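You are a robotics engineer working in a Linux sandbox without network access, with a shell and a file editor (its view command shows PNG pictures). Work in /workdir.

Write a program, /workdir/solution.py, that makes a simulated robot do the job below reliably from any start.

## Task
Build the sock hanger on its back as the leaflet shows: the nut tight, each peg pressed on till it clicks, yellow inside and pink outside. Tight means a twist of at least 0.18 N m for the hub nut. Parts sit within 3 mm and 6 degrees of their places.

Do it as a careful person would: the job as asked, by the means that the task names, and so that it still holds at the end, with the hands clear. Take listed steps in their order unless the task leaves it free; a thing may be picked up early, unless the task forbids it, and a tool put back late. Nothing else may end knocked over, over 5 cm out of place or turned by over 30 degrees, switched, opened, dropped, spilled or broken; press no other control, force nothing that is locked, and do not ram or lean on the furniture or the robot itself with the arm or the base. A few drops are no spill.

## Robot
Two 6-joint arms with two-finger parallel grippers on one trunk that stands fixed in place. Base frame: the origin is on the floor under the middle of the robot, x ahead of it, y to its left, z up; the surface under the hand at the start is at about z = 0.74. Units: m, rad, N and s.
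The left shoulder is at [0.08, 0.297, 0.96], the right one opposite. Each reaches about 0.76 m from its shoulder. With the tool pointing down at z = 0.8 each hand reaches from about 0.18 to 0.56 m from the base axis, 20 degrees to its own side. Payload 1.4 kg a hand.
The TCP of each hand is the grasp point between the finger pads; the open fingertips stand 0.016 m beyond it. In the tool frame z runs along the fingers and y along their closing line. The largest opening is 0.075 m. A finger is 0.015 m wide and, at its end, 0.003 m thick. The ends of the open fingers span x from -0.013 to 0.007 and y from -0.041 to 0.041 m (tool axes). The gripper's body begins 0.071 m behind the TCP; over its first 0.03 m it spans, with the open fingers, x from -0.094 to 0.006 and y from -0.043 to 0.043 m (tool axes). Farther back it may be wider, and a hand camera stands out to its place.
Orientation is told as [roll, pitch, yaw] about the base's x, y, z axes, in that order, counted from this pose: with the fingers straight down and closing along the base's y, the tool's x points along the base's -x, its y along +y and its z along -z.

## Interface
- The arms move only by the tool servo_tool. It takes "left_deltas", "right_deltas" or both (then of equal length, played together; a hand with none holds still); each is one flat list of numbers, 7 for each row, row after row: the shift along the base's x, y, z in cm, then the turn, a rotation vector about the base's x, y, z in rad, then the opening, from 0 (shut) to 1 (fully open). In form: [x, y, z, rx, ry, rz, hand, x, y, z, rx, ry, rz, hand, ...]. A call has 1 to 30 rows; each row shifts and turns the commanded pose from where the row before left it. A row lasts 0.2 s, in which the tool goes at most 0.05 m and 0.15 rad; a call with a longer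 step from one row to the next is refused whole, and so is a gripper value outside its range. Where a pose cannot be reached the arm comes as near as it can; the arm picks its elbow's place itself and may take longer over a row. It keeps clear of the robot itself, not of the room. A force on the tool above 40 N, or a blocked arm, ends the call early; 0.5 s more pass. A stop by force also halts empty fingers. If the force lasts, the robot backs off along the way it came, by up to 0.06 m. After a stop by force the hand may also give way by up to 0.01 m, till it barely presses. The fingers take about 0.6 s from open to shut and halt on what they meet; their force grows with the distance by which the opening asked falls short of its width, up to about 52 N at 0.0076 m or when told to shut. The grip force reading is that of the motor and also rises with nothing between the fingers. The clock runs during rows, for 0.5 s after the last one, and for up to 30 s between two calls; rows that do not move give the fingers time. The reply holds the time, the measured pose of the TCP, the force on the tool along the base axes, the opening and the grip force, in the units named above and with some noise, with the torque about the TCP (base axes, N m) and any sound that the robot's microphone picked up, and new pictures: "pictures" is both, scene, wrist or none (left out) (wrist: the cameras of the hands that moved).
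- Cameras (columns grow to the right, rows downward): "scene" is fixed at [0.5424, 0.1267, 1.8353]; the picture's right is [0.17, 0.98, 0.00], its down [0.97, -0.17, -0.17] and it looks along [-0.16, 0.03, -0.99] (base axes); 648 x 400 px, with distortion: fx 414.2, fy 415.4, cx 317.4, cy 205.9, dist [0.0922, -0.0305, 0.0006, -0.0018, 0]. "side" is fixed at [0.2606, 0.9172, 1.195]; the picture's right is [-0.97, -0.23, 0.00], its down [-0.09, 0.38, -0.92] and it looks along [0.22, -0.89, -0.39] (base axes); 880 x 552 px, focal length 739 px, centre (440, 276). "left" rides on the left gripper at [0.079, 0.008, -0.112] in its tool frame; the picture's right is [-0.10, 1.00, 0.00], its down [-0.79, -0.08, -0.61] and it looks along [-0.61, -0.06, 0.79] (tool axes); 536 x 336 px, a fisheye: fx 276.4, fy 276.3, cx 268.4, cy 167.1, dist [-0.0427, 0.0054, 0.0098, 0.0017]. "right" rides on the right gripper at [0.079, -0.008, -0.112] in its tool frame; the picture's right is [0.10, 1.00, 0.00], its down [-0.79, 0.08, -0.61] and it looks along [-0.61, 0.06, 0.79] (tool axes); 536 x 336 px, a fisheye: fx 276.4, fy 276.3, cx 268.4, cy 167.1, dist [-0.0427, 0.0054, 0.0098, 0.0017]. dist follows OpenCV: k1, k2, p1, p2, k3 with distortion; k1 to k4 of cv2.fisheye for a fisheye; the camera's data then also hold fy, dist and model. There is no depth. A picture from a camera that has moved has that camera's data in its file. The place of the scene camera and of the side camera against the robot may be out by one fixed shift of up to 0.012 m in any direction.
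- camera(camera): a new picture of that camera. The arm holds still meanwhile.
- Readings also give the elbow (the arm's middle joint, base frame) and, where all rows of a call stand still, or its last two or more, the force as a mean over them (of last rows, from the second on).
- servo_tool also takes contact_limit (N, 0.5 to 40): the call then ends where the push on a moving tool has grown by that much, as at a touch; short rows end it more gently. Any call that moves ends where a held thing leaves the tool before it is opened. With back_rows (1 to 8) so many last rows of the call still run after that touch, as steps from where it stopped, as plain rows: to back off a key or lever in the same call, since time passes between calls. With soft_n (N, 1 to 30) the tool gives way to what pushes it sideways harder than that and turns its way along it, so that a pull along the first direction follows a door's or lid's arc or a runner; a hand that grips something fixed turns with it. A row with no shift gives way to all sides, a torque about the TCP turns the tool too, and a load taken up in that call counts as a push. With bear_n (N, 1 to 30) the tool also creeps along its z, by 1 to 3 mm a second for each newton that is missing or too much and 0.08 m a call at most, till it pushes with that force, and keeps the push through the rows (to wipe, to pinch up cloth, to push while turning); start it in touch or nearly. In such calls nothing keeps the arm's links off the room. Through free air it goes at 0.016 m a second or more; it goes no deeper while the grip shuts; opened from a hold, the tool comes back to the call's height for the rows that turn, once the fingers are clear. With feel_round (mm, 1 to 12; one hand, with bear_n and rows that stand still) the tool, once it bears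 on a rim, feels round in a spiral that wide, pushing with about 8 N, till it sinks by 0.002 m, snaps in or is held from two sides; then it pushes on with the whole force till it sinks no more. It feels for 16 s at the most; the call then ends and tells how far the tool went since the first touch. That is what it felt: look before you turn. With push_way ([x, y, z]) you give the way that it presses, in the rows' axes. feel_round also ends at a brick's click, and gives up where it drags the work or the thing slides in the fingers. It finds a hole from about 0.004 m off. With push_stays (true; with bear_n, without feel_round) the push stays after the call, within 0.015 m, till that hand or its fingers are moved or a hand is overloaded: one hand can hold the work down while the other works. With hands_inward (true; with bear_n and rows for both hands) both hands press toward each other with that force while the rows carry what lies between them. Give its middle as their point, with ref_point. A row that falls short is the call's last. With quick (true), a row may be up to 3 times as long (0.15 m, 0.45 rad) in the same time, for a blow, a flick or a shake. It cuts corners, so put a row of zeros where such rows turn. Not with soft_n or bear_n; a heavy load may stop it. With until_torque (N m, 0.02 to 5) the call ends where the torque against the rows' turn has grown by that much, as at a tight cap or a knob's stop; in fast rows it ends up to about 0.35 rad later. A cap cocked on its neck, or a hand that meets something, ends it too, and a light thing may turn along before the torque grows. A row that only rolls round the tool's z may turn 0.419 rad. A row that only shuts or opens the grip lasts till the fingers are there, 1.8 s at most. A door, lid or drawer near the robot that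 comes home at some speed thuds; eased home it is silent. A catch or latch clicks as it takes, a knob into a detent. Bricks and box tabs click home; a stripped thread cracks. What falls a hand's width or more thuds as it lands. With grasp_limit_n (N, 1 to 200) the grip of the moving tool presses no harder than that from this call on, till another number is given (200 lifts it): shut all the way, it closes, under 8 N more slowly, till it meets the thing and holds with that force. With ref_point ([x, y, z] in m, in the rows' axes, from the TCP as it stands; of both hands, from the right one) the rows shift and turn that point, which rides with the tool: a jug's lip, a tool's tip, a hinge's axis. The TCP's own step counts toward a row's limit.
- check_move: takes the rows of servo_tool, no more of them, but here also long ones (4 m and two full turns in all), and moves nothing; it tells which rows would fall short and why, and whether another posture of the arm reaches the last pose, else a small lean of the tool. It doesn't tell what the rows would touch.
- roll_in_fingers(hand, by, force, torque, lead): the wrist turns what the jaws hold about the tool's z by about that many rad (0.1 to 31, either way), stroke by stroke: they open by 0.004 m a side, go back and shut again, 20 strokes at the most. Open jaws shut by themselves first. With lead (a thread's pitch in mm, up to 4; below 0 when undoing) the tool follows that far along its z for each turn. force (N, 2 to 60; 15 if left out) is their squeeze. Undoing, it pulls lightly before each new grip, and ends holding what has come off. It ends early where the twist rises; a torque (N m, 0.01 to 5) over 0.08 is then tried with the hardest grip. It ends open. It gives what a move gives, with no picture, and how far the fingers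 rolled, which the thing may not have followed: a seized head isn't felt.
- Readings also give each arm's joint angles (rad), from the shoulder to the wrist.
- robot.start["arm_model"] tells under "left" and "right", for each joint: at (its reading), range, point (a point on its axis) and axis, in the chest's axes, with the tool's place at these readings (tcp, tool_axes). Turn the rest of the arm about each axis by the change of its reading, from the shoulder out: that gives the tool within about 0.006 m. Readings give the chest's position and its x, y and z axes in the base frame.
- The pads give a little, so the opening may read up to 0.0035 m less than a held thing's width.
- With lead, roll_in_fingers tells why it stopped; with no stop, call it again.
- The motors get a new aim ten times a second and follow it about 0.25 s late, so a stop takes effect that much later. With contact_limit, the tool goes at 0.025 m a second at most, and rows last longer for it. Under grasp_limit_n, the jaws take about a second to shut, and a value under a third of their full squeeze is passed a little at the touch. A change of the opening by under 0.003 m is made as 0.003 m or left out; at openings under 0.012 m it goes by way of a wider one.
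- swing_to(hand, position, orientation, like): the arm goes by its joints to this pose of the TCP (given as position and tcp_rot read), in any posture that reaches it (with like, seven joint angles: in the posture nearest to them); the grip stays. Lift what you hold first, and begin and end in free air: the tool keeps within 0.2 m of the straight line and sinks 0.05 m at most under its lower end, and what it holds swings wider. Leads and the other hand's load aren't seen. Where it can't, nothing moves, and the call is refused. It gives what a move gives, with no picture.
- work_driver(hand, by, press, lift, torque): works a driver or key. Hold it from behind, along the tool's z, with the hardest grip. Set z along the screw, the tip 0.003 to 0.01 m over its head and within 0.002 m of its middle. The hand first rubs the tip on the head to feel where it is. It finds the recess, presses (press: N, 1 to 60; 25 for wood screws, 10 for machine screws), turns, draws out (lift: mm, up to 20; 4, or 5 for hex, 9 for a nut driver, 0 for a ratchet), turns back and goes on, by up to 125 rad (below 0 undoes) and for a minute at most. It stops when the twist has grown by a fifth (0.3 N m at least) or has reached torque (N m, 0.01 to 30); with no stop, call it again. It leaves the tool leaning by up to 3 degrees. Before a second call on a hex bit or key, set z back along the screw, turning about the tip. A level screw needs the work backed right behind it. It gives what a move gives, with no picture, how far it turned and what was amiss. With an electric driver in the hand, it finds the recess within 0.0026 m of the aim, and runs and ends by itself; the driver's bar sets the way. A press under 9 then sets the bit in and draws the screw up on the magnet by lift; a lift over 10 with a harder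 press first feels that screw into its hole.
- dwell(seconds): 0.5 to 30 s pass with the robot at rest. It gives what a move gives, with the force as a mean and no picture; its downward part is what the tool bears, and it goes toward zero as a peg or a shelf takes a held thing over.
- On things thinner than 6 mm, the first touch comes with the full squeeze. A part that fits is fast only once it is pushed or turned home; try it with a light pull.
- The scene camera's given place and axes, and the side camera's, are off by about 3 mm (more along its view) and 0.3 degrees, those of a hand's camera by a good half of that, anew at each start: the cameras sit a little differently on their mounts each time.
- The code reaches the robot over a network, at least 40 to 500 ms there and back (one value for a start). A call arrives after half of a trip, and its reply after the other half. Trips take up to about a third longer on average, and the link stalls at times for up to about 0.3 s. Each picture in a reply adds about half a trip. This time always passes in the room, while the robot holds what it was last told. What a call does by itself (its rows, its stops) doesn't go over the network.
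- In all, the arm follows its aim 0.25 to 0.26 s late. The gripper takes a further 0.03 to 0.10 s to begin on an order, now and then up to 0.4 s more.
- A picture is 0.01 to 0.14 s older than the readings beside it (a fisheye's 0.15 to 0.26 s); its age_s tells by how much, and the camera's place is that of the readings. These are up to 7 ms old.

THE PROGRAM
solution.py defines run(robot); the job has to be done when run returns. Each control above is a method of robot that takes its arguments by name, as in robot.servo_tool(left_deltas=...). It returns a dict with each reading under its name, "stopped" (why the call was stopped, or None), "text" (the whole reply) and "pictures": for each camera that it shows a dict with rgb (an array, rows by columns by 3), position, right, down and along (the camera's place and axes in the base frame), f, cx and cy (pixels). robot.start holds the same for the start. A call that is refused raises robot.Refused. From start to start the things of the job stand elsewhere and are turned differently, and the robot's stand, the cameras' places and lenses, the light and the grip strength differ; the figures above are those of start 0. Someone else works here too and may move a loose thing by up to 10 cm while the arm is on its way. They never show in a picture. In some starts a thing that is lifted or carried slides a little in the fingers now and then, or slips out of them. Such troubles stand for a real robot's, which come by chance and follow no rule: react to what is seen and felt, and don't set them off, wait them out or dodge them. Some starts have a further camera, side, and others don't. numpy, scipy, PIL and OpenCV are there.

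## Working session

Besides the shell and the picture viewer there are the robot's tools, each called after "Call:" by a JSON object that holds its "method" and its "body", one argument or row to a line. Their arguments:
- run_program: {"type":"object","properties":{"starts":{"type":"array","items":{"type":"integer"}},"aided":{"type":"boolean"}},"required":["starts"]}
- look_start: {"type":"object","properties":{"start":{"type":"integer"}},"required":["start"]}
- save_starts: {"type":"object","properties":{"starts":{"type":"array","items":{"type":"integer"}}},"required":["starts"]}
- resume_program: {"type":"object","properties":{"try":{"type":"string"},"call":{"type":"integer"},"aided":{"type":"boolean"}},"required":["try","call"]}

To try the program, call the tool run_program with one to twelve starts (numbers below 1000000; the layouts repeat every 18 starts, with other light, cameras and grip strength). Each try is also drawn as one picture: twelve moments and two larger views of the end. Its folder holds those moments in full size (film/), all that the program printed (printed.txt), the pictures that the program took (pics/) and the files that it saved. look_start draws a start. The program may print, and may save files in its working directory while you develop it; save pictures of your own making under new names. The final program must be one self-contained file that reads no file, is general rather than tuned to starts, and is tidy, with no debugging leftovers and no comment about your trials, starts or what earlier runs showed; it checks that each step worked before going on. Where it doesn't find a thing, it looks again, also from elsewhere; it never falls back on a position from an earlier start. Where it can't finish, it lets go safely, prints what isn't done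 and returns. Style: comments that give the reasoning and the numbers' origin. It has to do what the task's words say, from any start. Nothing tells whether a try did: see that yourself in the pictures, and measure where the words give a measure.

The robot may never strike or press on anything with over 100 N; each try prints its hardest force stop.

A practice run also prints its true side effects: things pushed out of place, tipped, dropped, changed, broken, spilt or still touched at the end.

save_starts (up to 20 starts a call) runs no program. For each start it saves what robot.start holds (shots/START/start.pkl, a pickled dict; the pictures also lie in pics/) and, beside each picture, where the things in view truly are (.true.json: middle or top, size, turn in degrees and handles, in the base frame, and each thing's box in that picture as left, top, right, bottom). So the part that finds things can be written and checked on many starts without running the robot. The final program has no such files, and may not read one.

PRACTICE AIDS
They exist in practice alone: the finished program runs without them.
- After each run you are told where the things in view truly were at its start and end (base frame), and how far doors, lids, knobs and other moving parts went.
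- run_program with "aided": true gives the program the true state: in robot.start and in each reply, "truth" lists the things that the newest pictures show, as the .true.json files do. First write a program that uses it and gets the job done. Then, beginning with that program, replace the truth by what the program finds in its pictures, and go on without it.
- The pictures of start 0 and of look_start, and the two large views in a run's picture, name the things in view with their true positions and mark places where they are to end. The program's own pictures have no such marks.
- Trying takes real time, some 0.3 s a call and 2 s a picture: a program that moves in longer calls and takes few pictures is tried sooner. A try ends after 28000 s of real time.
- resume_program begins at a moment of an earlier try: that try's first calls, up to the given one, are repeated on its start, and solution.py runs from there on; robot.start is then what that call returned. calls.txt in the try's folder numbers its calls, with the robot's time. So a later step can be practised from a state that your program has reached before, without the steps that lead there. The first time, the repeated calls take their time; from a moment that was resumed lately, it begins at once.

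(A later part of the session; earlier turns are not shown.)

```bash
cd /workdir; cat src/f_plan.py src/g_skills.py
```

```text
# ---------------------------------------------------------------------------------- planning

HOVER = 0.05  # a part is taken and put from straight above, through this height
DETOUR = 6    # from this cost on, a part is first laid down elsewhere and gripped anew
SKINS = {kind: SOLIDS[kind].skin(1.5) for kind, _ in KIT}
SPARSE_SKINS = {kind: SOLIDS[kind].skin(5) for kind, _ in KIT}

# The gripper's body with 6 mm to spare, the wrist behind it, and the camera on its stalk.
BODY_POINTS = Solid([block(-100, 8, 45, -101, -60), cylinder(38, -200, -101, 12, -44),
                     block(0, 62, 15, -140, -105), block(62, 108, 28, -145, -100)]).skin(12)
# A finger's back is hollow, but nothing is to come inside the straight line from tip to root.
FINGER_POINTS = MM * np.vstack(np.linspace(*[
    [(7, 0, z), (back, 0, z), (back, thick / 2, z)]
    + [(x, thick, z) for x in np.linspace(back, 7, 8)]
    for z, back, thick in ((16, -7, 3), (-66, -94, 28))], 22))


def gripper_points(opening):
    finger = FINGER_POINTS + Y * opening / 2
    return np.vstack([finger, finger * [1, -1, 1], BODY_POINTS])


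# What the fingers pass through as they open.
FINGER_SWEEP = np.vstack([(FINGER_POINTS + Y * opening / 2) * [1, side, 1]
                          for opening in (0.025, 0.05, Hand.FULL_OPENING) for side in (1, -1)])


class Grips:
    """The tool's poses, in a part's frame, that hold it well; each with its width and a cost."""
    LEANS = np.arange(-0.9, 0.91, 0.15)  # about the closing line, so the pads stay on the faces
    ROOM = 14 * MM                       # the fingers come down this much wider than the part

    def __init__(self, *families, fit=(-0.5, 0.5)):
        rows = []
        for frame, x, z, headings, width, cost in families:
            for lean in self.LEANS:
                # The fingertip is 14 mm wide; its lower corner is to reach down to z.
                tip = pose([0, 0, (z + 7 * abs(np.sin(lean))) * MM], rot(lean * Y) @ DOWN)
                rows += [(frame @ pose(x * MM * X) @ T @ tip @ pose(-16 * MM * Z), width * MM, cost)
                         for T in turn(Z, np.array(headings) * DEG)]
        self.T, self.width, self.cost = map(np.array, zip(*rows))
        # The wrist is soft: a tool that leans by 30 degrees skates off what it presses down on.
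        # Such grips serve to fetch a part, but not to mount it.
        leans = np.arctan2(self.T[:, 2, 0], -self.T[:, 2, 2])
        self.unfit = np.where((fit[0] < leans) & (leans < fit[1]), 0, np.inf)


# Bars are held near the hole, which then hardly moves if they turn in the fingers, and best with
# the hole toward the camera, which then looks steeply down on hole and pin.
ACROSS, ANY_WAY = (0, 180), range(0, 360, 20)
STEP = 8  # mm; beside the mat's edge a part is held so high that one finger stays over the mat
GRIPS = dict(
    hub=Grips((UPRIGHT, 0, 6, ANY_WAY, 16, 0), fit=(-1, 1)),
    arm=Grips(*[(UPRIGHT, x, 3, [way], 12.7, cost + way / 360) for way in ACROSS
                for x, cost in ((34, 0), (50, 0.5), (90, 2))],
              (UPRIGHT, 50, STEP, ACROSS, 12.7, 2.5), (UPRIGHT, 90, STEP, ACROSS, 12.7, 3),
              *[(pose(BAR_TOP / 2 * MM * Z) @ turn(X, a * DEG), x, z - 6.35, ACROSS, BAR_TOP, cost)
                for a in (90, -90) for x in (50, 96) for z, cost in ((5, 0), (STEP, 2))]),
    hook=Grips(*[(UPRIGHT, 29.5, 6, [way], 12.7, way / 360) for way in ACROSS],
               (UPRIGHT, 29.5, STEP, ACROSS, 12.7, 2),
               *[(on_bow(a), 0, 1.5, ACROSS, 12, DETOUR) for a in (-90, -45, 0, 45)]),
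    disc=Grips((UPRIGHT, 0, 4.5, ANY_WAY, 29.4, 0)),
    nut=Grips((UPRIGHT, 0, 3, ANY_WAY, 25.6, 0)),
    # A peg's foot shows well below the fingers only if the tool leans toward the camera's side.
    # A fallen peg is taken aslant, so that the tool leans the other way once the peg stands.
    peg=Grips((UPRIGHT, 0, 38, ACROSS, 10.8, 0), (UPRIGHT, 0, 38, (90, 270), 14.3, 0),
              *[(pose(z * MM * Z) @ inverse(rest), 0, -4, ACROSS, width, abs(z - 38) / 20)
                for z, tapered in ((22, 18), (38, 15), (52, 13))
                for rest, width in ((ON_EDGE, 10.8), (ON_FACE, tapered))], fit=(-0.35, -0.1)))

# Where the fingers close round a bar to swing it on its pin: the farther out, the more exactly.
FAR_GRIPS = dict(arm=Grips((UPRIGHT, 112, 4, ACROSS, 12.7, 0), (UPRIGHT, 85, 4, ACROSS, 12.7, 0.5)),
                 hook=Grips((on_bow(-90), 0, 2.5, ACROSS, 12, 0)))

# The turns about its own upright axis that leave a part the same.
SPINS = {kind: turn(Z, np.arange(n) * 2 * np.pi / n)
         for kind, n in dict(hub=1, arm=1, hook=1, disc=18, nut=18, peg=2).items()}


def cells(points):
    k = np.rint((points[..., :2] - GRID[0, 0, :2]) / CELL).astype(int)
    return np.clip(k[..., 0], 0, GRID.shape[0] - 1), np.clip(k[..., 1], 0, GRID.shape[1] - 1)


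def widened(heights, margin):
    size = 2 * int(margin / CELL) + 1
    return cv2.dilate(heights, cv2.getStructuringElement(cv2.MORPH_ELLIPSE, (size, size)))


def reach_cost(hand, T, rise=HOVER):
    """Low where the arm has room in all joints, there and above, and the tool is about upright."""
    room = np.minimum(hand.solve(T)[1], hand.solve(raised(T, rise))[1])
    return np.where(room > 0.02, 0.1 / (np.abs(room) + 0.05) + 2 * (1 + T[..., 2, 2]), np.inf)


class Relief:
    """How high things stand, as the world is now: the ground, bulky things and the parts."""

    def __init__(self, world, *but):
        self.world = world
        self.ground = np.float32(world.ground(GRID))
        parts = np.zeros_like(self.ground)
        parts[cells(world.pins)] = MAT_TOP + 0.01
        for part in world.known():
            if part not in but and not part.holder():
                points = carry(part.where(), SKINS[part.kind])
                np.maximum.at(parts, cells(points), np.float32(points[:, 2]))
        # Beyond the mat's middle, what is neither bare nor small is the leaflet's easel, which
        # rises at 55 degrees, or the basket, whose rim is 8 cm up.
        covered = ~world.bare & (world.off_mat(GRID) > 0) & (GRID[..., 0] > world.mat.T[0, 3])
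        covered &= distance_to(parts > 0) * CELL > 0.012
        depth = distance_to(distance_to(distance_to(~covered) * CELL > 0.04) * CELL > 0.04) * CELL
        bulky = np.where(depth > 0, TABLE_TOP + np.clip(0.03 + 1.6 * depth, 0.08, 0.33), 0)
        # The beam that the arms stand on, with the 3 cm that the robot keeps off it by itself.
        beam = 0.865 * (GRID[..., 0] < 0.175) * (np.abs(GRID[..., 1]) < 0.47)
        self.things = np.float32(np.max([parts, bulky, beam], 0))
        ground = widened(self.ground, 4 * MM)
        *self.zones, self.wide = (np.maximum(ground, widened(self.things, margin * MM))
                                  for margin in (0, 2, 4, 14))

    def grip_costs(self, hand, grips, poses, cramped=np.inf):
        """For each pose of a part and each grip, the cost of having the hand there.

        cramped is the cost of passing a thing by less than 4 mm.
        """
        T = poses[..., None, :, :] @ grips.T
        costs = reach_cost(hand, T)
        for width in np.unique(grips.width):
            some = np.isfinite(costs) & (grips.width == width)
            points = gripper_points(width + Grips.ROOM)
            costs[some] += np.concatenate([
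                self._crowding(carry(chunk, points), cramped)
                for chunk in np.array_split(T[some], 1 + some.sum() // 300)])
        return costs

    def pick_costs(self, hand, part):
        """A part has to be taken as it lies, so here a cramped grip will do as a last resort."""
        grips = GRIPS[part.kind]
        return self.grip_costs(hand, grips, part.where(), DETOUR) + grips.cost + part.spoilt[hand]

    def mount_costs(self, hand, kind, target):
        """For each grip, the cost of mounting such a part there, turned as suits best."""
        return self.grip_costs(hand, GRIPS[kind], target @ SPINS[kind]).min(0) + GRIPS[kind].unfit

    def _crowding(self, points, cramped):
        at, z = cells(points), points[..., 2]
        near = (z < np.where(self.wide[at] > MAT_TOP + MM, self.wide[at] + 0.008, 0)).any(-1)
        return np.select([(z < zone[at] - MM).any(-1) for zone in self.zones],
                         [np.inf, cramped + 2, cramped], 0.7 * near)

    def clear(self, T, points, margin):
        points = carry(T, points)
        return (points[..., 2] > self.wide[cells(points)] + margin).all(-1)

    def route(self, hand, T, points):
        """A path of the joints to a pose: straight up as far as need be, across, and down."""
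        def line(a, b):
            return np.linspace(a, b, int(np.abs(b - a).max() / 0.012) + 2)

        def climb(start, level):
            return hand.solve(raised(start, np.linspace(0, max(0, level - start[2, 3]), 30)))[0]

        for vias in ([], [hand.home]):
            for level in np.arange(0.78, 1.05, 0.02):
                up, down = climb(hand.T, level), climb(T, level)
                corners = [up[-1], *vias, down[-1]]
                across = np.vstack([line(a, b) for a, b in zip(corners, corners[1:])])
                if self.clear(hand.tool_at(across[::2]), points, 0.015).all():
                    return [up, across, down[::-1]]
        raise Mishap('there is no free way for the hand')

    def free_spots(self, kind, keep_off, rest=UPRIGHT, tight=False):
        """Places where a part can lie flat, on the mat or the table, with room for the fingers.

        With tight, there are more of them, with less room.
        """
        # A standing peg is in the way of the fingers' broad backs from much farther off.
        room = (0.05 if kind == 'peg' and rest is UPRIGHT else 0.02) * (0.4 if tight else 1)
        taken = (self.things > 0) | (widened(self.things, 0.012) > MAT_TOP + 0.05)
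        board = np.abs(self.world.off_mat(GRID)) < 0.012  # the mat's wooden edge is ground too
        kept = np.zeros_like(taken)
        kept[cells(keep_off)] = True
        free = ((distance_to(taken | ~(self.world.bare | board)) * CELL > room)
                & (distance_to(kept) * CELL > max(room, 0.02)))
        x, y, angle = np.random.default_rng(1).uniform(-1, 1, (3, 60000))
        centres = self.world.mat.T[:3, 3] + np.c_[0.2 * x - 0.06, 0.4 * y, 0 * x]
        some = free[cells(centres)]
        T = pose(centres[some]) @ turn(Z, np.pi * angle[some]) @ rest @ pose(-SOLIDS[kind].middle)
        points = carry(T, SPARSE_SKINS[kind][::7])
        off = self.world.off_mat(points)
        level = (off.max(1) < -6 * MM) | (off.min(1) > 8 * MM)
        T = T[level & free[cells(points)].all(1)][:300 if tight else 70]
        return self.world.set_down(SOLIDS[kind], T)


class Plan:
    """The cheapest hand, grip and target for moving a part in one go."""

    def __init__(self, relief, part, targets, target_costs=0, grip_costs=0):
        self.part, self.origin, self.cost, grips = part, part.where(), np.inf, GRIPS[part.kind]
        for hand in relief.world.hands:
            pick = relief.pick_costs(hand, part) + grip_costs
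            if np.isfinite(pick).any() and len(targets):
                costs = pick + relief.grip_costs(hand, grips, targets)
                costs += np.reshape(target_costs, (-1, 1))
                if costs.min() < self.cost:
                    self.index, self.number = np.unravel_index(costs.argmin(), costs.shape)
                    self.cost, self.hand, self.target = costs.min(), hand, targets[self.index]
                    self.grip, self.width = grips.T[self.number], grips.width[self.number]

    def spoil(self):
        """Makes this grip, and those within about 20 degrees of it, dearer from now on."""
        alike = np.linalg.norm(GRIPS[self.part.kind].T - self.grip, axis=(1, 2)) < 0.5
        self.part.spoilt[self.hand] += 0.7 * alike


# -------------------------------------------------------------------- looking, taking and putting

class Worker:
    """What the hands can do with any part."""
    CLOSE_LOOK = 0.21  # from here the longest part just fits in above the fingers
    # The left hand's first looks, which overlap to cover its half: from the mat's middle, and yaw.
    SURVEY = [(-0.08, 0.3, 0.2), (0.1, 0.33, 0.3), (0.1, 0.1, -0.55), (-0.11, 0.1, 0)]

    def __init__(self, robot):
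        self.robot, self.world = robot, World(robot)
        self.hands, self.active, self.plan = self.world.hands, None, None

    def held(self, hand):
        return next((part for part in self.world.known() if part.carrier is hand), None)

    def bulk(self, hand):
        """Points all over a gripper and what it carries, in the tool's frame."""
        return np.vstack([gripper_points(max(hand.opening, hand.width))] + [
            carry(inverse(hand.T) @ part.where(), SPARSE_SKINS[part.kind])
            for part in self.world.known() if part.holder() is hand])

    def move(self, hand, steps, rest=0, **options):
        """Plays rows that should meet nothing unforeseen."""
        reply = hand.play(steps, rest, **options)
        self.check_grip(hand)
        if reply['stopped']:
            raise Mishap(f'the {hand.name} arm was stopped: {reply["stopped"]}')
        return reply

    def check_grip(self, hand):
        part = self.held(hand)
        if part and hand.width < 7 * MM:  # the thinnest grip reads 10 mm
            self.world.drop(part)
            raise Mishap(f'the {part} slipped out')

    def settle(self, hand, T, within=2 * MM, at=np.zeros(3), pace=0.008, tries=5):
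        """Goes straight to a pose, then corrects till that point of the tool is near enough.

        The joints stick and then jump by about 1 mm, so full corrections would overshoot.
        """
        for _ in range(tries):
            miss = carry(T, at) - carry(hand.T, at)
            if (np.linalg.norm(miss / within) < 1
                    and np.linalg.norm(rotvec(T[:3, :3] @ hand.T[:3, :3].T)) < DEG):
                return
            share = 1 if np.linalg.norm(miss) > 2.5 * MM else 0.6
            self.move(hand, share * hand.steps_to(T, pace))
            # On the way down through free air the force reads 3 N at most.
            if miss[2] < 0 and hand.force[2] > 8 and not self.held(hand):
                if hand.T[2, 3] > T[2, 3] + 3 * MM:
                    raise Mishap('the fingers have come down on something')
                T = raised(T, hand.T[2, 3] - T[2, 3] + MM)  # they are on the ground, which will do
        if np.linalg.norm((carry(T, at) - carry(hand.T, at)) / (within + 4 * MM)) > 1:
            raise Mishap(f'the {hand.name} arm falls short')

    def go(self, hand, T):
        """Goes through free air to a pose, with the other arm out of the way."""
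        if self.active not in (None, hand):
            self.park()
        self.active = hand
        self.move(hand, hand.steps_along(*Relief(self.world).route(hand, T, self.bulk(hand))))

    def park(self):
        if self.active:
            self.go(self.active, self.active.parked)
        self.active = None

    def above(self, T, least):
        """The pose raised by at least that much, and till the fingers can open without touching."""
        T = raised(T, least + np.arange(0, 0.08, 0.005))
        return T[Relief(self.world).clear(T, FINGER_SWEEP, 0.008).argmax()]

    def set_fingers(self, hand, opening):
        hand.opening = opening
        self.move(hand, [], rest=1)

    def open_wide(self, hand):
        """Takes the fingers out of the picture's middle, having first risen clear of the pegs."""
        if hand.opening < Hand.FULL_OPENING:
            self.settle(hand, self.above(hand.T, 0), 4 * MM)
            self.set_fingers(hand, Hand.FULL_OPENING)

    def look(self, hand):
        for _ in range(3):
            view = View(self.move(hand, [], rest=1, pictures='wrist')['pictures'][hand.name])
            if self.world.align(view, hand):
                break
        return self.world.see(view, hand)

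    def look_at(self, spot, distance, hands=None, yaw=0):
        """Looks at a spot from about that far, if a free hand can get there."""
        # 17 degrees off the tool's axis is the middle of what the fingers leave of the picture.
        ahead = Hand.CAMERA + distance * (rot(-17 * DEG * Y) @ Z)
        yaws, leans = np.meshgrid(np.arange(-1.2, 1.21, 0.2), np.arange(-0.15, 0.7, 0.1))
        T = (pose(spot) @ turn(Z, yaws.ravel()) @ turn(-Y, leans.ravel()) @ pose(R=DOWN)
             @ pose(-ahead))
        relief, points = Relief(self.world), gripper_points(Hand.FULL_OPENING)
        wish = np.where(relief.clear(T, points, 0.015), 0.5 * np.abs(yaws.ravel() - yaw), np.inf)
        options = [(reach_cost(hand, T, 0) + wish + 0.3 * (hand is not self.active), hand)
                   for hand in hands or self.hands if not self.held(hand)]
        costs, hand = min(options, key=lambda option: option[0].min())
        if np.isfinite(costs.min()):
            self.open_wide(hand)
            self.go(hand, T[costs.argmin()])
            return self.look(hand)
        return {}

    def survey(self):
        """Finds the mat from overhead, then lets each hand look over its half of it.

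        Seeing the same things from several sides also shows each arm's errors.
        """
        for hand in self.hands:  # they start well above the table
            path = np.linspace(hand.q, hand.solve(hand.parked)[0], 150)
            self.move(hand, hand.steps_along(path))
        for _ in range(3):
            view = View(self.robot.camera(camera='scene')['pictures']['scene'])
            if self.world.find_mat(view):
                break
        else:
            raise Mishap('the mat is not to be seen')
        self.world.note_bare_ground(view)
        for hand in self.hands:
            for x, y, yaw in self.SURVEY:
                self.look_at(self.world.mat.T[:3, 3] + [x, y * hand.side, 0], 0.31, [hand],
                             yaw * hand.side)
        self.world.end_survey()

    def find_missing(self):
        """Looks all over the table, first where they were last seen, till all parts are known."""
        world = self.world
        for yaw in (0, 0.7, -0.7):
            spots = [world.mat.T[:3, 3] + [x, y, 0] for x in (-0.18, -0.06, 0.06, 0.18)
                     for y in np.arange(-0.4, 0.41, 0.16)]
            spots += [np.r_[spot[:2], MAT_TOP] for spot in world.last_seen.values()]
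            while spots and world.missing():
                # Most promising is what has shown neither bare ground nor a known thing.
                strange = ~world.bare & (Relief(world).wide < MAT_TOP + MM) & world.on_table()
                promise = np.array([strange[np.linalg.norm(GRID - spot, axis=2) < 0.1].mean()
                                    for spot in spots])
                if world.missing()[0] in world.last_seen:
                    promise -= np.linalg.norm(spots - world.last_seen[world.missing()[0]], axis=1)
                self.look_at(spots.pop(promise.argmax()), 0.27, yaw=yaw)
        if world.missing():
            raise Mishap('not to be found: ' + ', '.join(f'{c} {k}' for k, c in world.missing()))

    def inspect(self, part):
        """Makes sure from close by how a part lies, each time from another side."""
        for _ in range(2):
            if part.T is not None and part.clearest < 0.8 / self.CLOSE_LOOK:
                yaw = (0, 0.7, -0.7)[part.inspections % 3]
                self.look_at(part.middle(), self.CLOSE_LOOK, yaw=yaw)
                part.inspections += 1

    def shut_on(self, hand, part, width):
        self.set_fingers(hand, 0)
        if abs(hand.width + MM - width) > 3 * MM:  # the pads give by about 1 mm
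            part.clearest = 0
            raise Mishap(f'the fingers shut to {hand.width / MM:.0f} mm on the {part}')

    def take(self, plan):
        """Picks a part up, and with a mounted one the hanger.

        Returns False, with nothing touched, if it or what is round it turns out to lie otherwise.
        """
        self.plan, hand, part = plan, plan.hand, plan.part
        load = self.world.hub if part.carrier else part
        planned = part.where() @ plan.grip
        self.open_wide(hand)
        self.go(hand, self.above(planned, HOVER))
        load.loosen(self.world.doubt(load, load.T, 2, 2))  # so the close looks count the most
        for height in (0.018, 0):  # a look from each level, since the part may be moved meanwhile
            fit = self.look(hand).get(part)
            if part.T is None:
                return False
            T = part.where() @ plan.grip
            change = twist_between(planned, T, planned[:3, 3])
            if np.linalg.norm(change[:3]) > 0.012 or np.linalg.norm(change[3:]) > 15 * DEG:
                return False
            if height:
                if np.isinf(Relief(self.world, part).pick_costs(hand, part)[plan.number]):
                    return False
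                if not (fit and fit.fair):
                    part.clearest = 0
                    raise Mishap(f'the {part} is not clearly seen')
                self.set_fingers(hand, plan.width + Grips.ROOM)
            self.settle(hand, raised(T, height), 1.2 * MM)
        self.shut_on(hand, part, plan.width)
        # The fingers centre the part and turn its faces to theirs; the rest stays as it was seen.
        gripped = inverse(part.where() @ plan.grip) @ load.where()
        load.give_to(hand)
        load.stuck = 0
        load.loosen(spread([0.5, 2, 0.5], [2, 1, 3]), np.zeros(3))
        load.tie(gripped, spread([10, 0.4, 10], [1, 20, 1]), np.zeros(3))
        self.settle(hand, raised(hand.T, 0.025), 6 * MM)
        return True

    def look_at_load(self, part):
        """Looks at a held part, which may have slid in the fingers, and at what is below it."""
        fits = self.look(part.carrier)
        if not fits[part].fair:
            raise Mishap(f'the {part} is not clearly seen in the fingers')
        return fits

    def let_go(self, hand, height=0.04):
        """Opens just wide enough to clear the part, and draws up between the pads' planes."""
        hand.opening = min(hand.width + 12 * MM, Hand.FULL_OPENING)
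        rise = hand.T[:3, 1] * hand.T[2, 1]  # a finger that is below the other is to stay put
        hand.play([np.r_[3 * MM * rise, 0, 0, 0]] * 2)
        self.move(hand, hand.steps_to(pose(height * unit(Z - rise)) @ hand.T, 0.015))

    def press(self, hand, force, rest):
        """Pushes straight down. The robot may end such a call by itself, which is no mishap."""
        reply = hand.play([], rest, bear_n=force, push_way=[0, 0, -1])
        self.check_grip(hand)
        return reply

    def look_back(self, hand):
        """Looks at what the hand has just left."""
        self.open_wide(hand)
        return self.look(hand)

    def put_down(self, target):
        """Lays down what was last taken. It may have slid in the fingers, so the way is felt."""
        hand = self.plan.hand
        self.go(hand, raised(target, 0.035) @ self.plan.grip)
        self.press(hand, 3, 20)
        load = self.held(hand)
        load.give_to(None)
        load.strayed = False
        self.world.lay(load, 3, 4)
        self.let_go(hand)
        self.look_back(hand)
```

```bash
cd /workdir; cat src/a_geometry.py src/b_models.py; 
```

```text
"""Builds the sock hanger: hub, four arms, hook, clamp disc, nut, four yellow and four pink pegs.

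The arms read their own pose some degrees wrong, so nothing is done blind. Solid models of the
parts are fitted to the edges in the hand cameras' pictures, and one Kalman filter holds the
parts' poses together with each arm's errors. A planner with the arms' kinematics and a height
map of the table picks hand, grip and path. Each step is looked at before the next one begins.

Lengths are in m and angles in rad; only the parts' models are written in mm.
"""
from collections import defaultdict
from itertools import combinations

import cv2
import numpy as np
from scipy.linalg import block_diag
from scipy.optimize import linear_sum_assignment
from scipy.spatial import cKDTree
from scipy.spatial.transform import Rotation

MM = 1e-3
DEG = np.pi / 180
X, Y, Z = np.eye(3)
DOWN = np.diag([-1., 1., -1.])  # the tool's axes where it reads roll = pitch = yaw = 0


# ---------------------------------------------------------------------------------- geometry
# A pose is a 4 x 4 matrix; most helpers also take stacks of them. A twist is a small motion
# (shift, rotation vector) of a body, told at a given point.

def unit(v):
    return v / (np.linalg.norm(v, axis=-1, keepdims=True) + 1e-12)


def ramp(x, zero, one):
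    return np.clip((x - zero) / (one - zero), 0, 1)


def wrap(angle):
    return (angle + np.pi) % (2 * np.pi) - np.pi


def rot(vector):
    vector = np.asarray(vector, float)
    matrices = Rotation.from_rotvec(vector.reshape(-1, 3)).as_matrix()
    return matrices.reshape(*vector.shape[:-1], 3, 3)


def rotvec(R):
    return Rotation.from_matrix(R.reshape(-1, 3, 3)).as_rotvec().reshape(R.shape[:-1])


def pose(p=(0, 0, 0), R=np.eye(3)):
    p = np.asarray(p, float)
    T = np.zeros(np.broadcast_shapes(p.shape[:-1], R.shape[:-2]) + (4, 4))
    T[..., :3, :3], T[..., :3, 3], T[..., 3, 3] = R, p, 1
    return T


def turn(axis, angle):
    return pose(R=rot(np.multiply.outer(angle, axis)))


def inverse(T):
    R = np.swapaxes(T[..., :3, :3], -1, -2)
    return pose(-(R @ T[..., :3, 3:])[..., 0], R)


def carry(T, points):
    """One point, or a row of points, taken along by each pose."""
    if np.ndim(points) == 1:
        return T[..., :3, :3] @ points + T[..., :3, 3]
    return points @ np.swapaxes(T[..., :3, :3], -1, -2) + T[..., None, :3, 3]


def raised(T, height):
    return pose(np.multiply.outer(height, Z)) @ T


def heading(T):
    return np.arctan2(T[..., 1, 0], T[..., 0, 0])


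def twisted(T, twist, at):
    R = rot(twist[3:])
    return pose(at + twist[:3] - R @ at, R) @ T


def twist_between(A, B, at):
    """The twist, told at a point of A, that takes A to B."""
    move = B @ inverse(A)
    return np.r_[carry(move, at) - at, rotvec(move[:3, :3])]


def lever(told_at, wanted_at):
    """The matrix that tells a twist at another point."""
    L = np.eye(6)
    L[:3, 3:] = np.cross(wanted_at - told_at, np.eye(3))
    return L


def twist_axes(R):
    """The matrix that takes a twist from the axes R to those that R is told in."""
    return np.kron(np.eye(2), R)


def spread(shift, angle):
    """Covariance of a twist, from standard deviations in mm and degrees (one or three of each)."""
    return np.diag(np.r_[np.ones(3) * shift * MM, np.ones(3) * angle * DEG] ** 2)


class Linkage:
    """One arm's joints: a slewing base, three parallel pitch joints, a side swing and a roll."""
    USED = [0, 1, 3, 4, 5, 6]  # the third of the seven readings is a joint that this arm lacks
    # A straighter elbow can hardly move the tool in or out, and its friction reads as great force.
    LEAST_BEND = 0.5

    def __init__(self, model, chest):
        self.at, self.range, axes, points = (
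            np.array(model[key])[self.USED] for key in ('at', 'range', 'axis', 'point'))
        self.axes, self.points = unit(axes), points + chest
        self.base = self.points[0]
        self.tool = pose(np.add(model['tcp'], chest), rot(rotvec(np.array(model['tool_axes']).T)))
        # The pitch joints work in an upright plane, in which a point is: outward + 1j * up.
        self.out = np.cross(self.axes[1], Z)
        wrist = self.points[5] + self.axes[5] * ((self.points[4] - self.points[5]) @ self.axes[5])
        self.wrist = carry(inverse(self.tool), wrist)
        chain = np.vstack([self.points[1:4], wrist]) - self.base
        chain = chain @ self.out + 1j * chain[:, 2]
        self.shoulder, self.links = chain[0], np.diff(chain)
        # The two arms are mirror images, so some joints count the other way round.
        self.sense = np.sign([self.axes[0] @ Z, 1, 1, 1, self.axes[4] @ self.out,
                              self.axes[5] @ self.tool[:3, 2]])

    def forward(self, q, with_axes=False):
        T, axes, points = np.eye(4), [], []
        for i, (axis, point) in enumerate(zip(self.axes, self.points)):
            axes.append(T[..., :3, :3] @ axis)
            points.append(carry(T, point))
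            T = T @ pose(point) @ turn(axis, q[..., i] - self.at[i]) @ pose(-point)
        return (T @ self.tool, axes, points) if with_axes else T @ self.tool

    def solve(self, T, offsets):
        """Joint readings for the poses, or the nearest within range, and the room left in rad."""
        wrist = carry(T, self.wrist) - self.base
        out = unit(wrist * [1, 1, 0])
        up, up0 = -T[..., :3, 2], -self.tool[:3, 2]
        pitch = np.angle(((up * out).sum(-1) + 1j * up[..., 2]) / (up0 @ self.out + 1j * up0[2]))
        swing = np.arcsin(up0 @ self.axes[1]) - np.arcsin((up * np.cross(Z, out)).sum(-1))
        span = (wrist * out).sum(-1) + 1j * wrist[..., 2] - self.shoulder
        span = span - self.links[2] * np.exp(1j * pitch)
        a, b = np.abs(self.links[:2])
        cosine = (np.abs(span) ** 2 - a * a - b * b) / (2 * a * b)
        straightest = np.cos(self.LEAST_BEND + offsets[2])
        bend = np.arccos(np.clip(cosine, -1, straightest + 0.04))  # with a little for corrections
        upper = np.angle(span * (a + b * np.exp(1j * bend)) / self.links[0])
        fore = upper - bend - np.angle(self.links[1] / self.links[0])
        # The roll shows in where the side swing's axis points in the tool's frame.
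        axis = (self.axes[4] @ self.out + 1j * self.axes[4][2]) * np.exp(1j * pitch)
        axis = np.einsum('...i,...ij', axis.real[..., None] * out + axis.imag[..., None] * Z,
                         T[..., :3, :2]) @ [1, 1j]
        roll = np.angle((self.axes[4] @ self.tool[:3, :2] @ [1, 1j]) / axis)
        slew = np.angle((out @ [1, 1j, 0]) / (self.out @ [1, 1j, 0]))
        change = np.stack([slew, -upper, upper - fore, fore - pitch, swing, roll], -1)
        q = wrap(self.at + self.sense * change - offsets)
        room = np.minimum(q - self.range[:, 0], self.range[:, 1] - q).min(-1)
        room = np.minimum(room, 2 * (straightest - cosine))
        return np.clip(q, self.range[:, 0] + 0.01, self.range[:, 1] - 0.01), room


# ------------------------------------------------------------------------------------ models

class Solid:
    """Convex pieces (each a pair of outlines, in mm), with points along their outer edges."""

    def __init__(self, pieces, holes=(), spacing=1.5):
        self.pieces = [np.vstack(piece) * MM for piece in pieces]
        self.holes = [(np.array([x, 0, z]) * MM, radius * MM, facing * Z)
                      for x, z, radius, facing in holes]
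        self.corners = np.vstack(self.pieces)
        self.middle = (self.corners.min(0) + self.corners.max(0)) / 2
        squares = (self.corners - self.middle) ** 2
        self.radius = np.sqrt(squares.sum(1).max())
        self.levers = np.sqrt((squares.sum(1)[:, None] - squares).max(0))  # about its three axes
        normals, offsets, edges = [], [], []
        for piece in self.pieces:
            low, high = np.split(piece, 2)
            low1, high1 = np.roll(low, -1, 0), np.roll(high, -1, 0)
            n = unit(1e6 * np.vstack([np.cross(high1 - low, high - low1),
                                      np.cross(low, low1).sum(0), np.cross(high, high1).sum(0)]))
            on = np.vstack([(low + low1 + high + high1) / 4, low.mean(0), high.mean(0)])
            n *= np.sign(((on - piece.mean(0)) * n).sum(1))[:, None]
            normals.append(n)
            offsets.append((n * on).sum(1))
            for i in range(len(low)):
                edges += [(low[i], low1[i], n[i], n[-2]), (high[i], high1[i], n[i], n[-1]),
                          (low[i], high[i], n[i], n[(i - 1) % len(low)])]
        self.first = np.cumsum([0] + [len(n) for n in normals[:-1]])
        self.normals, self.offsets = np.vstack(normals), np.concatenate(offsets)
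        self._sample_edges(*map(np.array, zip(*edges)), spacing * MM)

    def _sample_edges(self, a, b, n1, n2, spacing):
        counts = np.maximum(1, np.round(np.linalg.norm(b - a, axis=1) / spacing)).astype(int)
        k = np.repeat(np.arange(len(a)), counts)
        share = np.concatenate([(np.arange(n) + 0.5) / n for n in counts])
        points, along, n1, n2 = a[k] + (b - a)[k] * share[:, None], unit(b - a)[k], n1[k], n2[k]
        # Where pieces join, an edge is buried, or is a crease between one face and the other piece.
        e, across = 0.2 * MM, unit(n1 - n2)
        covered1 = self.holds(points + e * (across + 0.2 * n1))
        covered2 = self.holds(points + e * (0.2 * n2 - across))
        covered = self.holds(points + e * (n1 + n2))
        crease = covered & (covered1 != covered2)
        n1 = np.where((crease & covered1)[:, None], -n1, n1)
        n2 = np.where((crease & covered2)[:, None], -n2, n2)
        keep = crease | ~(covered1 | covered2 | covered)
        rows = [np.stack([points, along, n1, n2], 1)[keep]]
        convex = [~crease[keep]]
        for centre, radius, facing in self.holes:
            out, normal = ring(1, 0, 14), np.tile(facing, (14, 1))
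            rows.append(np.stack([centre + radius * out, np.cross(normal, out), normal,
                                  normal - 0.01 * out], 1))
            convex.append(np.zeros(14, bool))
        self.points, self.along, self.n1, self.n2 = np.swapaxes(np.vstack(rows), 0, 1)
        self.convex = np.concatenate(convex)
        self.sharp = ((self.n1 * self.n2).sum(1) < 0.6) | ~self.convex

    def holds(self, points):
        beyond = points @ self.normals.T - self.offsets
        return (np.maximum.reduceat(beyond, self.first, 1) < 0).any(1)

    def blocks(self, starts, end):
        """Whether the lines from each start to the end pass through the solid."""
        a = (starts @ self.normals.T - self.offsets).astype(np.float32)
        b = (end @ self.normals.T - self.offsets).astype(np.float32)
        cut = a / (a - b + 1e-12)
        enters = np.maximum.reduceat(np.where(a > 0, np.where(b > 0, 2, cut), 0), self.first, 1)
        leaves = np.minimum.reduceat(np.where(b > 0, cut, 1), self.first, 1)
        return (enters < leaves).any(1)

    def skin(self, spacing):
        """Points all over the surface, about that many mm apart."""
        points = []
        for piece in self.pieces:
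            low, high = np.split(piece, 2)
            rings = [np.tile(low.mean(0), (len(low), 1)), low, high,
                     np.tile(high.mean(0), (len(low), 1))]
            for a, b in zip(rings, rings[1:]):
                for outline in np.linspace(a, b, int(np.abs(b - a).max() / spacing / MM * 2) + 2):
                    sides = np.roll(outline, -1, 0) - outline
                    shares = np.linspace(0, 1, int(np.abs(sides).max() / spacing / MM * 2) + 2)
                    points.append((outline + shares[:, None, None] * sides).reshape(-1, 3))
        points = np.vstack(points)
        points = points[np.argsort(-np.linalg.norm(points - self.middle, axis=1))]
        return points[np.unique(np.round(points / spacing / MM), axis=0, return_index=True)[1]]


def ring(radius, z, n, x=0):
    angles = np.arange(n) * 2 * np.pi / n
    return np.c_[x + radius * np.cos(angles), radius * np.sin(angles), np.full(n, z)]


def cylinder(radius, z0, z1, n, x=0):
    return ring(radius, z0, n, x), ring(radius, z1, n, x)


def oblong(x0, x1, y0, y1, z):
    return np.array([(x0, y0, z), (x1, y0, z), (x1, y1, z), (x0, y1, z)], float)


def block(x0, x1, half_width, z0, z1):
    return tuple(oblong(x0, x1, -half_width, half_width, z) for z in (z0, z1))


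def swung(piece, degrees):
    return tuple(carry(turn(Z, degrees * DEG), outline) for outline in piece)


# The parts' sizes were measured in close pictures from the hand cameras. Each model stands on
# z = 0, the way up that the part is built in, with the hole or stud that locates it at x = 0.
PIN_CIRCLE = 27.0            # radius of the hub's five pins
ARM_SLOTS = (45, 135, 225, 315)  # degrees from the hook's slot
STUDS = dict(yellow=68.2, pink=124.3)  # along an arm, from its hole
BOW = 66.2                   # from the hook's hole to the middle of its bow
BAR_TOP = 16.1
HEAD_TOP = 16.6


def hub_model():
    pieces = [cylinder(43.5, 0, 3.8, 48), cylinder(8, 3.8, 15.3, 24), cylinder(3, 15.3, 38.5, 12)]
    pieces += [swung(cylinder(3, 3.8, 15.2, 12, PIN_CIRCLE), a) for a in (0, *ARM_SLOTS)]
    slots = (0, *ARM_SLOTS, 360)
    for a, b in zip(slots, slots[1:]):  # the rim is straight blocks between the slots
        joints = np.linspace(a + 10.4, b - 10.4, 3 + (b - a) // 90)
        half = (joints[1] - joints[0]) / 2
        pieces += [swung(block(37.6, 42.5, 41 * np.tan(half * DEG), 3.8, 15.6), angle)
                   for angle in joints[:-1] + half]
    return Solid(pieces)


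def bar_model(length, extras):
    """An arm or the hook: a bar whose head, with the hole, is cut back to lie over the hub."""
    pieces = [block(-6.8, 19, 6.35, 5.4, HEAD_TOP), block(19, length, 6.35, 0, BAR_TOP)]
    return Solid(pieces + extras, [(0, HEAD_TOP, 3.3, 1), (0, 5.4, 3.3, -1)])


def on_bow(degrees):
    """A pose on the ground below the hook's bow, with x along the bow."""
    return pose(BOW * MM * X) @ turn(Z, (degrees + 90) * DEG) @ pose(-24.9 * MM * Y)


def hook_model():
    tube = (ring(5.5, 0, 12)[:, [2, 0, 1]] + 5.6 * Z) * MM
    cuts = list(carry(on_bow(np.linspace(-181, 79, 12)), tube) / MM)
    return bar_model(43.6, list(zip(cuts, cuts[1:])))


def peg_model():
    def slab(*outline):
        return tuple(np.insert(np.array(outline), 1, y, 1) for y in (-5.4, 5.4))

    leg = slab((3.5, 12), (9.3, 12), (7.3, 36), (0.7, 36))
    jaws = slab((7.3, 36), (5.2, 62), (0.6, 67), (-0.6, 67), (-5.2, 62), (-7.3, 36))
    return Solid([cylinder(5.9, 0, 9.4, 16), block(-9.3, 9.3, 5.4, 9.4, 12),
                  leg, swung(leg, 180), jaws])


def finger_model(side, margin):
    """One finger: (z, back edge's x, thickness) from tip to root; its front edge is at x = 7."""
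    cuts = [oblong(x - margin, 7 + margin, -margin, thick + margin, z) * [1, side, 1]
            for z, x, thick in ((16, -7, 3), (-10, -27, 7), (-45, -58, 22), (-66, -94, 23))]
    return Solid(list(zip(cuts, cuts[1:])), spacing=50)


SOLIDS = dict(
    hub=hub_model(),
    arm=bar_model(135.2, [cylinder(2.4, BAR_TOP, 24, 12, x) for x in STUDS.values()]),
    hook=hook_model(),
    disc=Solid([cylinder(36, 0, 3, 48), cylinder(14.7, 3, 13, 32)],
               [(0, 13, 3.2, 1), (0, 0, 3.2, -1)]),
    nut=Solid([cylinder(8, 0, 2, 24), cylinder(12.8, 2, 14, 32)],
              [(0, 14, 3.2, 1), (0, 0, 3.2, -1)]),
    peg=peg_model(),
    mat=Solid([block(-137, 137, 407, -0.1, 0)], spacing=6))

MAT_TOP = 0.747    # what the parts stand on; the filter ties both arms' heights to it
TABLE_TOP = 0.740
MAT_HALF = np.array([0.140, 0.410])  # the mat's board; its cloth is 3 mm smaller all round
CLOTH = 2 * MM     # the cloth's pile hides this much of whatever stands on it

CELL = 2 * MM  # of the maps of the table
GRID = np.stack(np.meshgrid(np.arange(0, 0.95, CELL), np.arange(-0.75, 0.75, CELL), TABLE_TOP,
                            indexing='ij'), -1)[:, :, 0]
```

```bash
cd /workdir; cat src/d_state.py; cat dev/mc.py
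```

```text
# ---------------------------------------------------------------------- what is known, and how well

class Mishap(Exception):
    """A step went otherwise than planned; whoever catches it looks afresh and tries again."""


class Filter:
    """One Kalman filter over the errors of all poses. Each owner keeps its own best guess."""

    def __init__(self):
        self.P, self.owners = np.zeros((0, 0)), []

    def enrol(self, owner, covariance):
        self.P = block_diag(self.P, covariance)
        self.owners.append(owner)
        return slice(len(self.P) - len(covariance), len(self.P))

    def covariance(self, G):
        return G @ self.P @ G.T

    def correct(self, G, information, pull):
        """Takes in a measurement of G times the errors, given in information form."""
        PG = self.P @ G.T
        gain = PG @ np.linalg.inv(np.eye(len(G)) + information @ G @ PG)
        self.P = self.P - gain @ information @ PG.T
        self.P = (self.P + self.P.T) / 2
        step = gain @ pull
        for owner in self.owners:
            owner.absorb(step[owner.slot])

    def replace(self, slot, G, noise=0):
        """The errors in that slot become G times the present errors, plus fresh noise."""
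        A = np.eye(len(self.P))
        A[slot] = G
        self.P = A @ self.P @ A.T
        self.P[slot, slot] += noise


class Part:
    """A part, with its pose T in the frame of its carrier: a hand, another part or the room."""

    def __init__(self, state, kind, colour):
        self.state, self.kind, self.colour, self.solid = state, kind, colour, SOLIDS[kind]
        self.sort, self.T, self.carrier = (kind, colour), None, None
        self.seat = None      # its place on the carrier, once it is mounted
        self.clearest = 0     # how good the best view of it was, since it last moved
        self.inspections = 0
        self.strayed = False  # whether it has come to where it is by a fall or a push
        self.stuck = 0        # how often no way to move it was found, since it last moved
        self.spoilt = defaultdict(float)  # for each hand, extra costs of grips that have failed
        self.slot = state.enrol(self, np.zeros((6, 6)))

    def __str__(self):
        return f'{self.colour} {self.kind}'

    def frame(self):
        return self.carrier.where() if self.carrier else np.eye(4)

    def holder(self):
        """The hand that carries the part or the whole hanger with it, or None."""
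        return self.carrier.holder() if isinstance(self.carrier, Part) else self.carrier

    def where(self):
        if self.T is None:
            raise Mishap(f'the {self} is no longer where it was')
        return self.frame() @ self.T

    def middle(self):
        return carry(self.where(), self.solid.middle)

    def jacobian(self, at):
        """How the part's twist at a point follows from the filter's errors."""
        G = self.carrier.jacobian(at) if self.carrier else np.zeros((6, len(self.state.P)))
        G[:, self.slot] += lever(self.middle(), at) @ twist_axes(self.frame()[:3, :3])
        return G

    def absorb(self, step):
        if self.T is not None:
            self.T = twisted(self.T, step, carry(self.T, self.solid.middle))

    def put(self, T, covariance, carrier=None):
        """Starts afresh from this pose."""
        self.T, self.carrier = T, carrier
        self.state.replace(self.slot, 0, covariance)

    def give_to(self, carrier):
        """From now on the part moves with this carrier."""
        T, at = self.where(), self.middle()
        G = self.jacobian(at) - (carrier.jacobian(at) if carrier else 0)
        self.carrier = carrier
        self.T = inverse(self.frame()) @ T
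        self.state.replace(self.slot, twist_axes(self.frame()[:3, :3].T) @ G)

    def loosen(self, covariance, about=None):
        """The part may have moved on its carrier; the covariance is in the carrier's axes."""
        L = np.eye(6) if about is None else lever(about, carry(self.T, self.solid.middle))
        self.state.P[self.slot, self.slot] += L @ covariance @ L.T

    def tie(self, T, covariance, about):
        """Takes in that the part must lie about so on its carrier."""
        G = np.zeros((6, len(self.state.P)))
        G[:, self.slot] = lever(carry(self.T, self.solid.middle), about)
        information = np.linalg.inv(covariance)
        self.state.correct(G, information, information @ twist_between(self.T, T, about))


class Hand:
    """An arm: its readings, their errors as far as they are known, and its moves."""
    # The errors, in this order: the joints' zeros, the arm's stand, what these two leave
    # unexplained in the present posture, and the camera's seat on the gripper.
    JOINTS, STAND, LOCAL, SEAT = (slice(k, k + 6) for k in range(0, 24, 6))
    LOCAL_ERROR = spread(0.8, 0.2)
    FULL_OPENING = 0.075
    CAMERA = np.array([0.079, 0, -0.112])  # its place in the tool's frame

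    def __init__(self, robot, name, state):
        self.robot, self.name, self.state = robot, name, state
        self.side = 1 if name == 'left' else -1
        self.linkage = Linkage(robot.start['arm_model'][name], robot.start['chest position'])
        self.errors = np.zeros(24)
        self.slot = state.enrol(self, block_diag(
            np.eye(6) * (2 * DEG) ** 2, spread(12, 0.5), self.LOCAL_ERROR, spread(1.8, 0.2)))
        self.q, self.opening = None, self.FULL_OPENING
        self.read(robot.start)
        # It waits at the side, out of the other arm's way and the scene camera's view. Its home,
        # high over the near edge of the table, is a way round anything on the table.
        self.parked = pose([0.26, 0.58 * self.side, 1.0], rot(0.95 * self.side * Z) @ DOWN)
        self.home = self.solve(pose([0.3, 0.28 * self.side, 1.0], DOWN))[0]

    def read(self, reply):
        q = np.array(reply[self.name + '_joint angles'])[Linkage.USED]
        if self.q is not None:  # the local error is forgotten over about half a radian
            kept = np.exp(-np.linalg.norm(q - self.q) / 0.5)
            local = np.arange(len(self.state.P))[self.slot][self.LOCAL]
            slot = slice(local[0], local[-1] + 1)
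            self.errors[self.LOCAL] *= kept
            self.state.replace(slot, kept * np.eye(len(self.state.P))[slot],
                               (1 - kept ** 2) * self.LOCAL_ERROR)
        R = Rotation.from_euler('xyz', reply[self.name + '_tcp_rot']).as_matrix() @ DOWN
        self.q, self.reading = q, pose(reply[self.name + '_position'], R)
        self.width = reply[self.name + '_width']
        self.force = np.array(reply.get(self.name + '_mean force',
                                        reply[self.name + '_wrist_force']))
        self._update()

    def absorb(self, step):
        self.errors += step
        self._update()

    def _update(self):
        self.stand = twisted(np.eye(4), self.errors[self.STAND], self.linkage.base)
        T, self.axes, self.points = self.linkage.forward(self.q + self.errors[self.JOINTS], True)
        T = self.stand @ T @ inverse(self.linkage.forward(self.q)) @ self.reading
        self.T = twisted(T, self.errors[self.LOCAL], T[:3, 3])

    def where(self):
        return self.T

    def camera(self, view):
        seat = twisted(np.eye(4), self.errors[self.SEAT], np.zeros(3))
        return self.T @ inverse(self.reading) @ view.given @ seat

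    def jacobian(self, at, view=None):
        """How the twist of the tool, or of the view's camera, follows from the filter's errors."""
        G = np.zeros((6, len(self.state.P)))
        own = G[:, self.slot]
        own[:, self.JOINTS] = np.c_[np.cross(self.axes, at - np.array(self.points)), self.axes].T
        own[:, self.STAND] = lever(self.linkage.base, at)
        own[:, self.LOCAL] = lever(self.T[:3, 3], at)
        if view:
            own[:, self.SEAT] = lever(view.T[:3, 3], at) @ twist_axes(view.T[:3, :3])
        return G

    def solve(self, T):
        """The joint readings that truly put the tool at these poses, and the room they leave."""
        return self.linkage.solve(inverse(self.stand) @ T, self.errors[self.JOINTS])

    def tool_at(self, q):
        return self.stand @ self.linkage.forward(q + self.errors[self.JOINTS])

    def reading_for(self, T):
        return self.linkage.forward(self.solve(twisted(T, -self.errors[self.LOCAL], T[:3, 3]))[0])

    def play(self, steps, rest=0, **options):
        """Sends rows of (shift, turn) and then that many still ones."""
        steps = np.vstack([np.reshape(steps, (-1, 6)), np.zeros((max(rest, 1 - len(steps)), 6))])
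        rows = np.c_[steps[:, :3] * 100, steps[:, 3:],
                     np.full(len(steps), self.opening / self.FULL_OPENING)]
        for chunk in np.array_split(rows, -(-len(rows) // 30)):
            reply = self.robot.servo_tool(**{self.name + '_deltas': chunk.ravel().tolist()},
                                          **options)
            self.read(reply)
            if reply['stopped']:
                break
        return reply

    def steps_to(self, T, pace):
        """Equal rows for the straight way to a true pose, at most that many m in each."""
        twist = twist_between(self.reading, self.reading_for(T), self.reading[:3, 3])
        rows = int(max(np.linalg.norm(twist[:3]) / pace, np.linalg.norm(twist[3:]) / 0.1)) + 1
        return np.tile(twist / rows, (rows, 1))

    def steps_round(self, point, angle):
        """Rows that swing the tool about the true upright through a point, as far as it can go."""
        start = self.tool_at(self.q)
        point = carry(start @ inverse(self.T), point)
        turns = turn(Z, np.linspace(0, angle, int(abs(angle) / 0.135) + 2))
        way = pose(point) @ turns @ pose(-point) @ start
        q, room = self.solve(way)
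        room = np.minimum(room, self.solve(raised(way, 0.04))[1])  # it has to get away upward
        T = self.linkage.forward(q[:1 + (np.minimum.accumulate(room[1:]) > 0.01).sum()])
        return np.array([twist_between(a, b, a[:3, 3]) for a, b in zip(T, T[1:])])

    def steps_along(self, *paths):
        """Rows along closely sampled paths of the joints, within the limits for one row."""
        steps, last = [], self.linkage.forward(self.q)
        for path in paths:
            for k, T in enumerate(self.linkage.forward(path)):
                twist = twist_between(last, T, last[:3, 3])
                share = max(np.linalg.norm(twist[:3]) / 0.03, np.linalg.norm(twist[3:]) / 0.11)
                if share > (1 if k < len(path) - 1 else 0.1):
                    rows = int(share / 1.3) + 1
                    steps += [twist / rows] * rows
                    last = T
        return np.array(steps)
"""mc.py first last [full]: planner trials on perturbed layouts."""
import fake
from fake import *
import io, contextlib
base = fake.world_for
FULL = 'full' in sys.argv
info = {}
def world_for2(st):
    rng = np.random.default_rng(info['seed'])
    w = base(st); T = truth_of(st)
    # parts from the truth, in the world's own frame
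    offs = [min((p.middle() - t['centre'] for p in w.known() if p.sort == kind_of(t)), key=np.linalg.norm) for t in T if any(p.sort == kind_of(t) for p in w.known())]
    off = np.median(offs, 0) * [1, 1, 0]
    old = {p: p.T for p in w.known()}
    for t in T:
        c = [p for p in w.known() if p.sort == kind_of(t) and np.linalg.norm((p.middle() - off - t['centre'])[:2]) < 0.02]
        p = c[0] if c else next(p for p in w.parts if p.sort == kind_of(t) and p.T is None)
        old.pop(p, None)
        if c and (tilt(p.T) > 0.05 and abs(wrap(heading(p.T) - t['yaw'] * DEG)) < 0.5 or p.kind in ('nut', 'disc') or t['tilt'] > 30): continue
        p.T = pose(off) @ pose_of(t); w.lay(p, 1, 1)
    for p in old:
        if [q.sort for q in w.known()].count(p.sort) > KIT[p.sort]: p.T = None
    shift = rng.normal(size=2) * 0.008 - off[:2]
    k = np.rint(shift / CELL).astype(int); shift = np.r_[k * CELL, 0]
    w.bare = np.roll(w.bare, tuple(k), (0, 1))
    for p in w.known() + [w.mat]: p.T = pose(shift) @ p.T
    info['moved'] = ''
    if rng.random() < 0.8:
        cands = [p for p in w.known() if p.kind != 'peg' and tilt(p.T) < 0.05]
        p = cands[rng.integers(len(cands))]
        others = cKDTree(np.vstack([carry(q.where(), SKINS[q.kind]) for q in w.known() if q is not p])[:, :2])
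        for _ in range(200):
            a, d = rng.uniform(0, 2 * np.pi), rng.uniform(0.03, 0.1)
            m = p.middle(); T2 = pose(m + d * np.r_[np.cos(a), np.sin(a), 0]) @ turn(Z, rng.uniform(-15, 15) * DEG) @ pose(-m) @ p.T
            P = carry(T2, SKINS[p.kind])
            if others.query(P[:, :2])[0].min() > 0.006 and w.off_mat(P).max() < 0.03 and P[:, 0].min() > 0.2 and P[:, 0].max() < 0.66 and (w.off_mat(P).max() < 0 or p.kind != "hub"):
                info['moved'] = f'{p} {pp(p.T)} -> {pp(T2)}'; w.bare[cells(carry(p.T, SKINS[p.kind]))] = True; p.T = w.set_down(p.solid, T2); break
    return w
fake.world_for = world_for2
fake.truth_of = lambda st, f=truth_of: f(st) if not info.get('done') else []
if not FULL:
    mn = Job.mount_next
    Job.tighten = lambda s: True
    Job.mount_next = lambda s, kind, colour: True if kind == 'peg' else mn(s, kind, colour)
def one(seed, verbose=False):
    info.clear(); info['seed'] = seed
    def wf(st):
        w = world_for2(st); info['done'] = True; return w
    fake.world_for = wf
    out = io.StringIO()
    with contextlib.redirect_stdout(out): job = trial(seed % 18, verbose)
    lines = out.getvalue().splitlines()
    if verbose: print(info['moved']); print('\n'.join(lines))
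    else:
        tries = collections.Counter(l[20:] for l in lines if l.startswith('Trying'))
        print(seed, 'OK  ' if ' [] ' in lines[-1] else 'FAIL', info['moved'], '|', lines[-1][lines[-1].find('sim'):][:200], dict(tries) or '', flush=True)
    return job
if __name__ == '__main__':
    a, b = int(sys.argv[1]), int(sys.argv[2])
    for seed in range(a, b + 1): one(seed, a == b)
```

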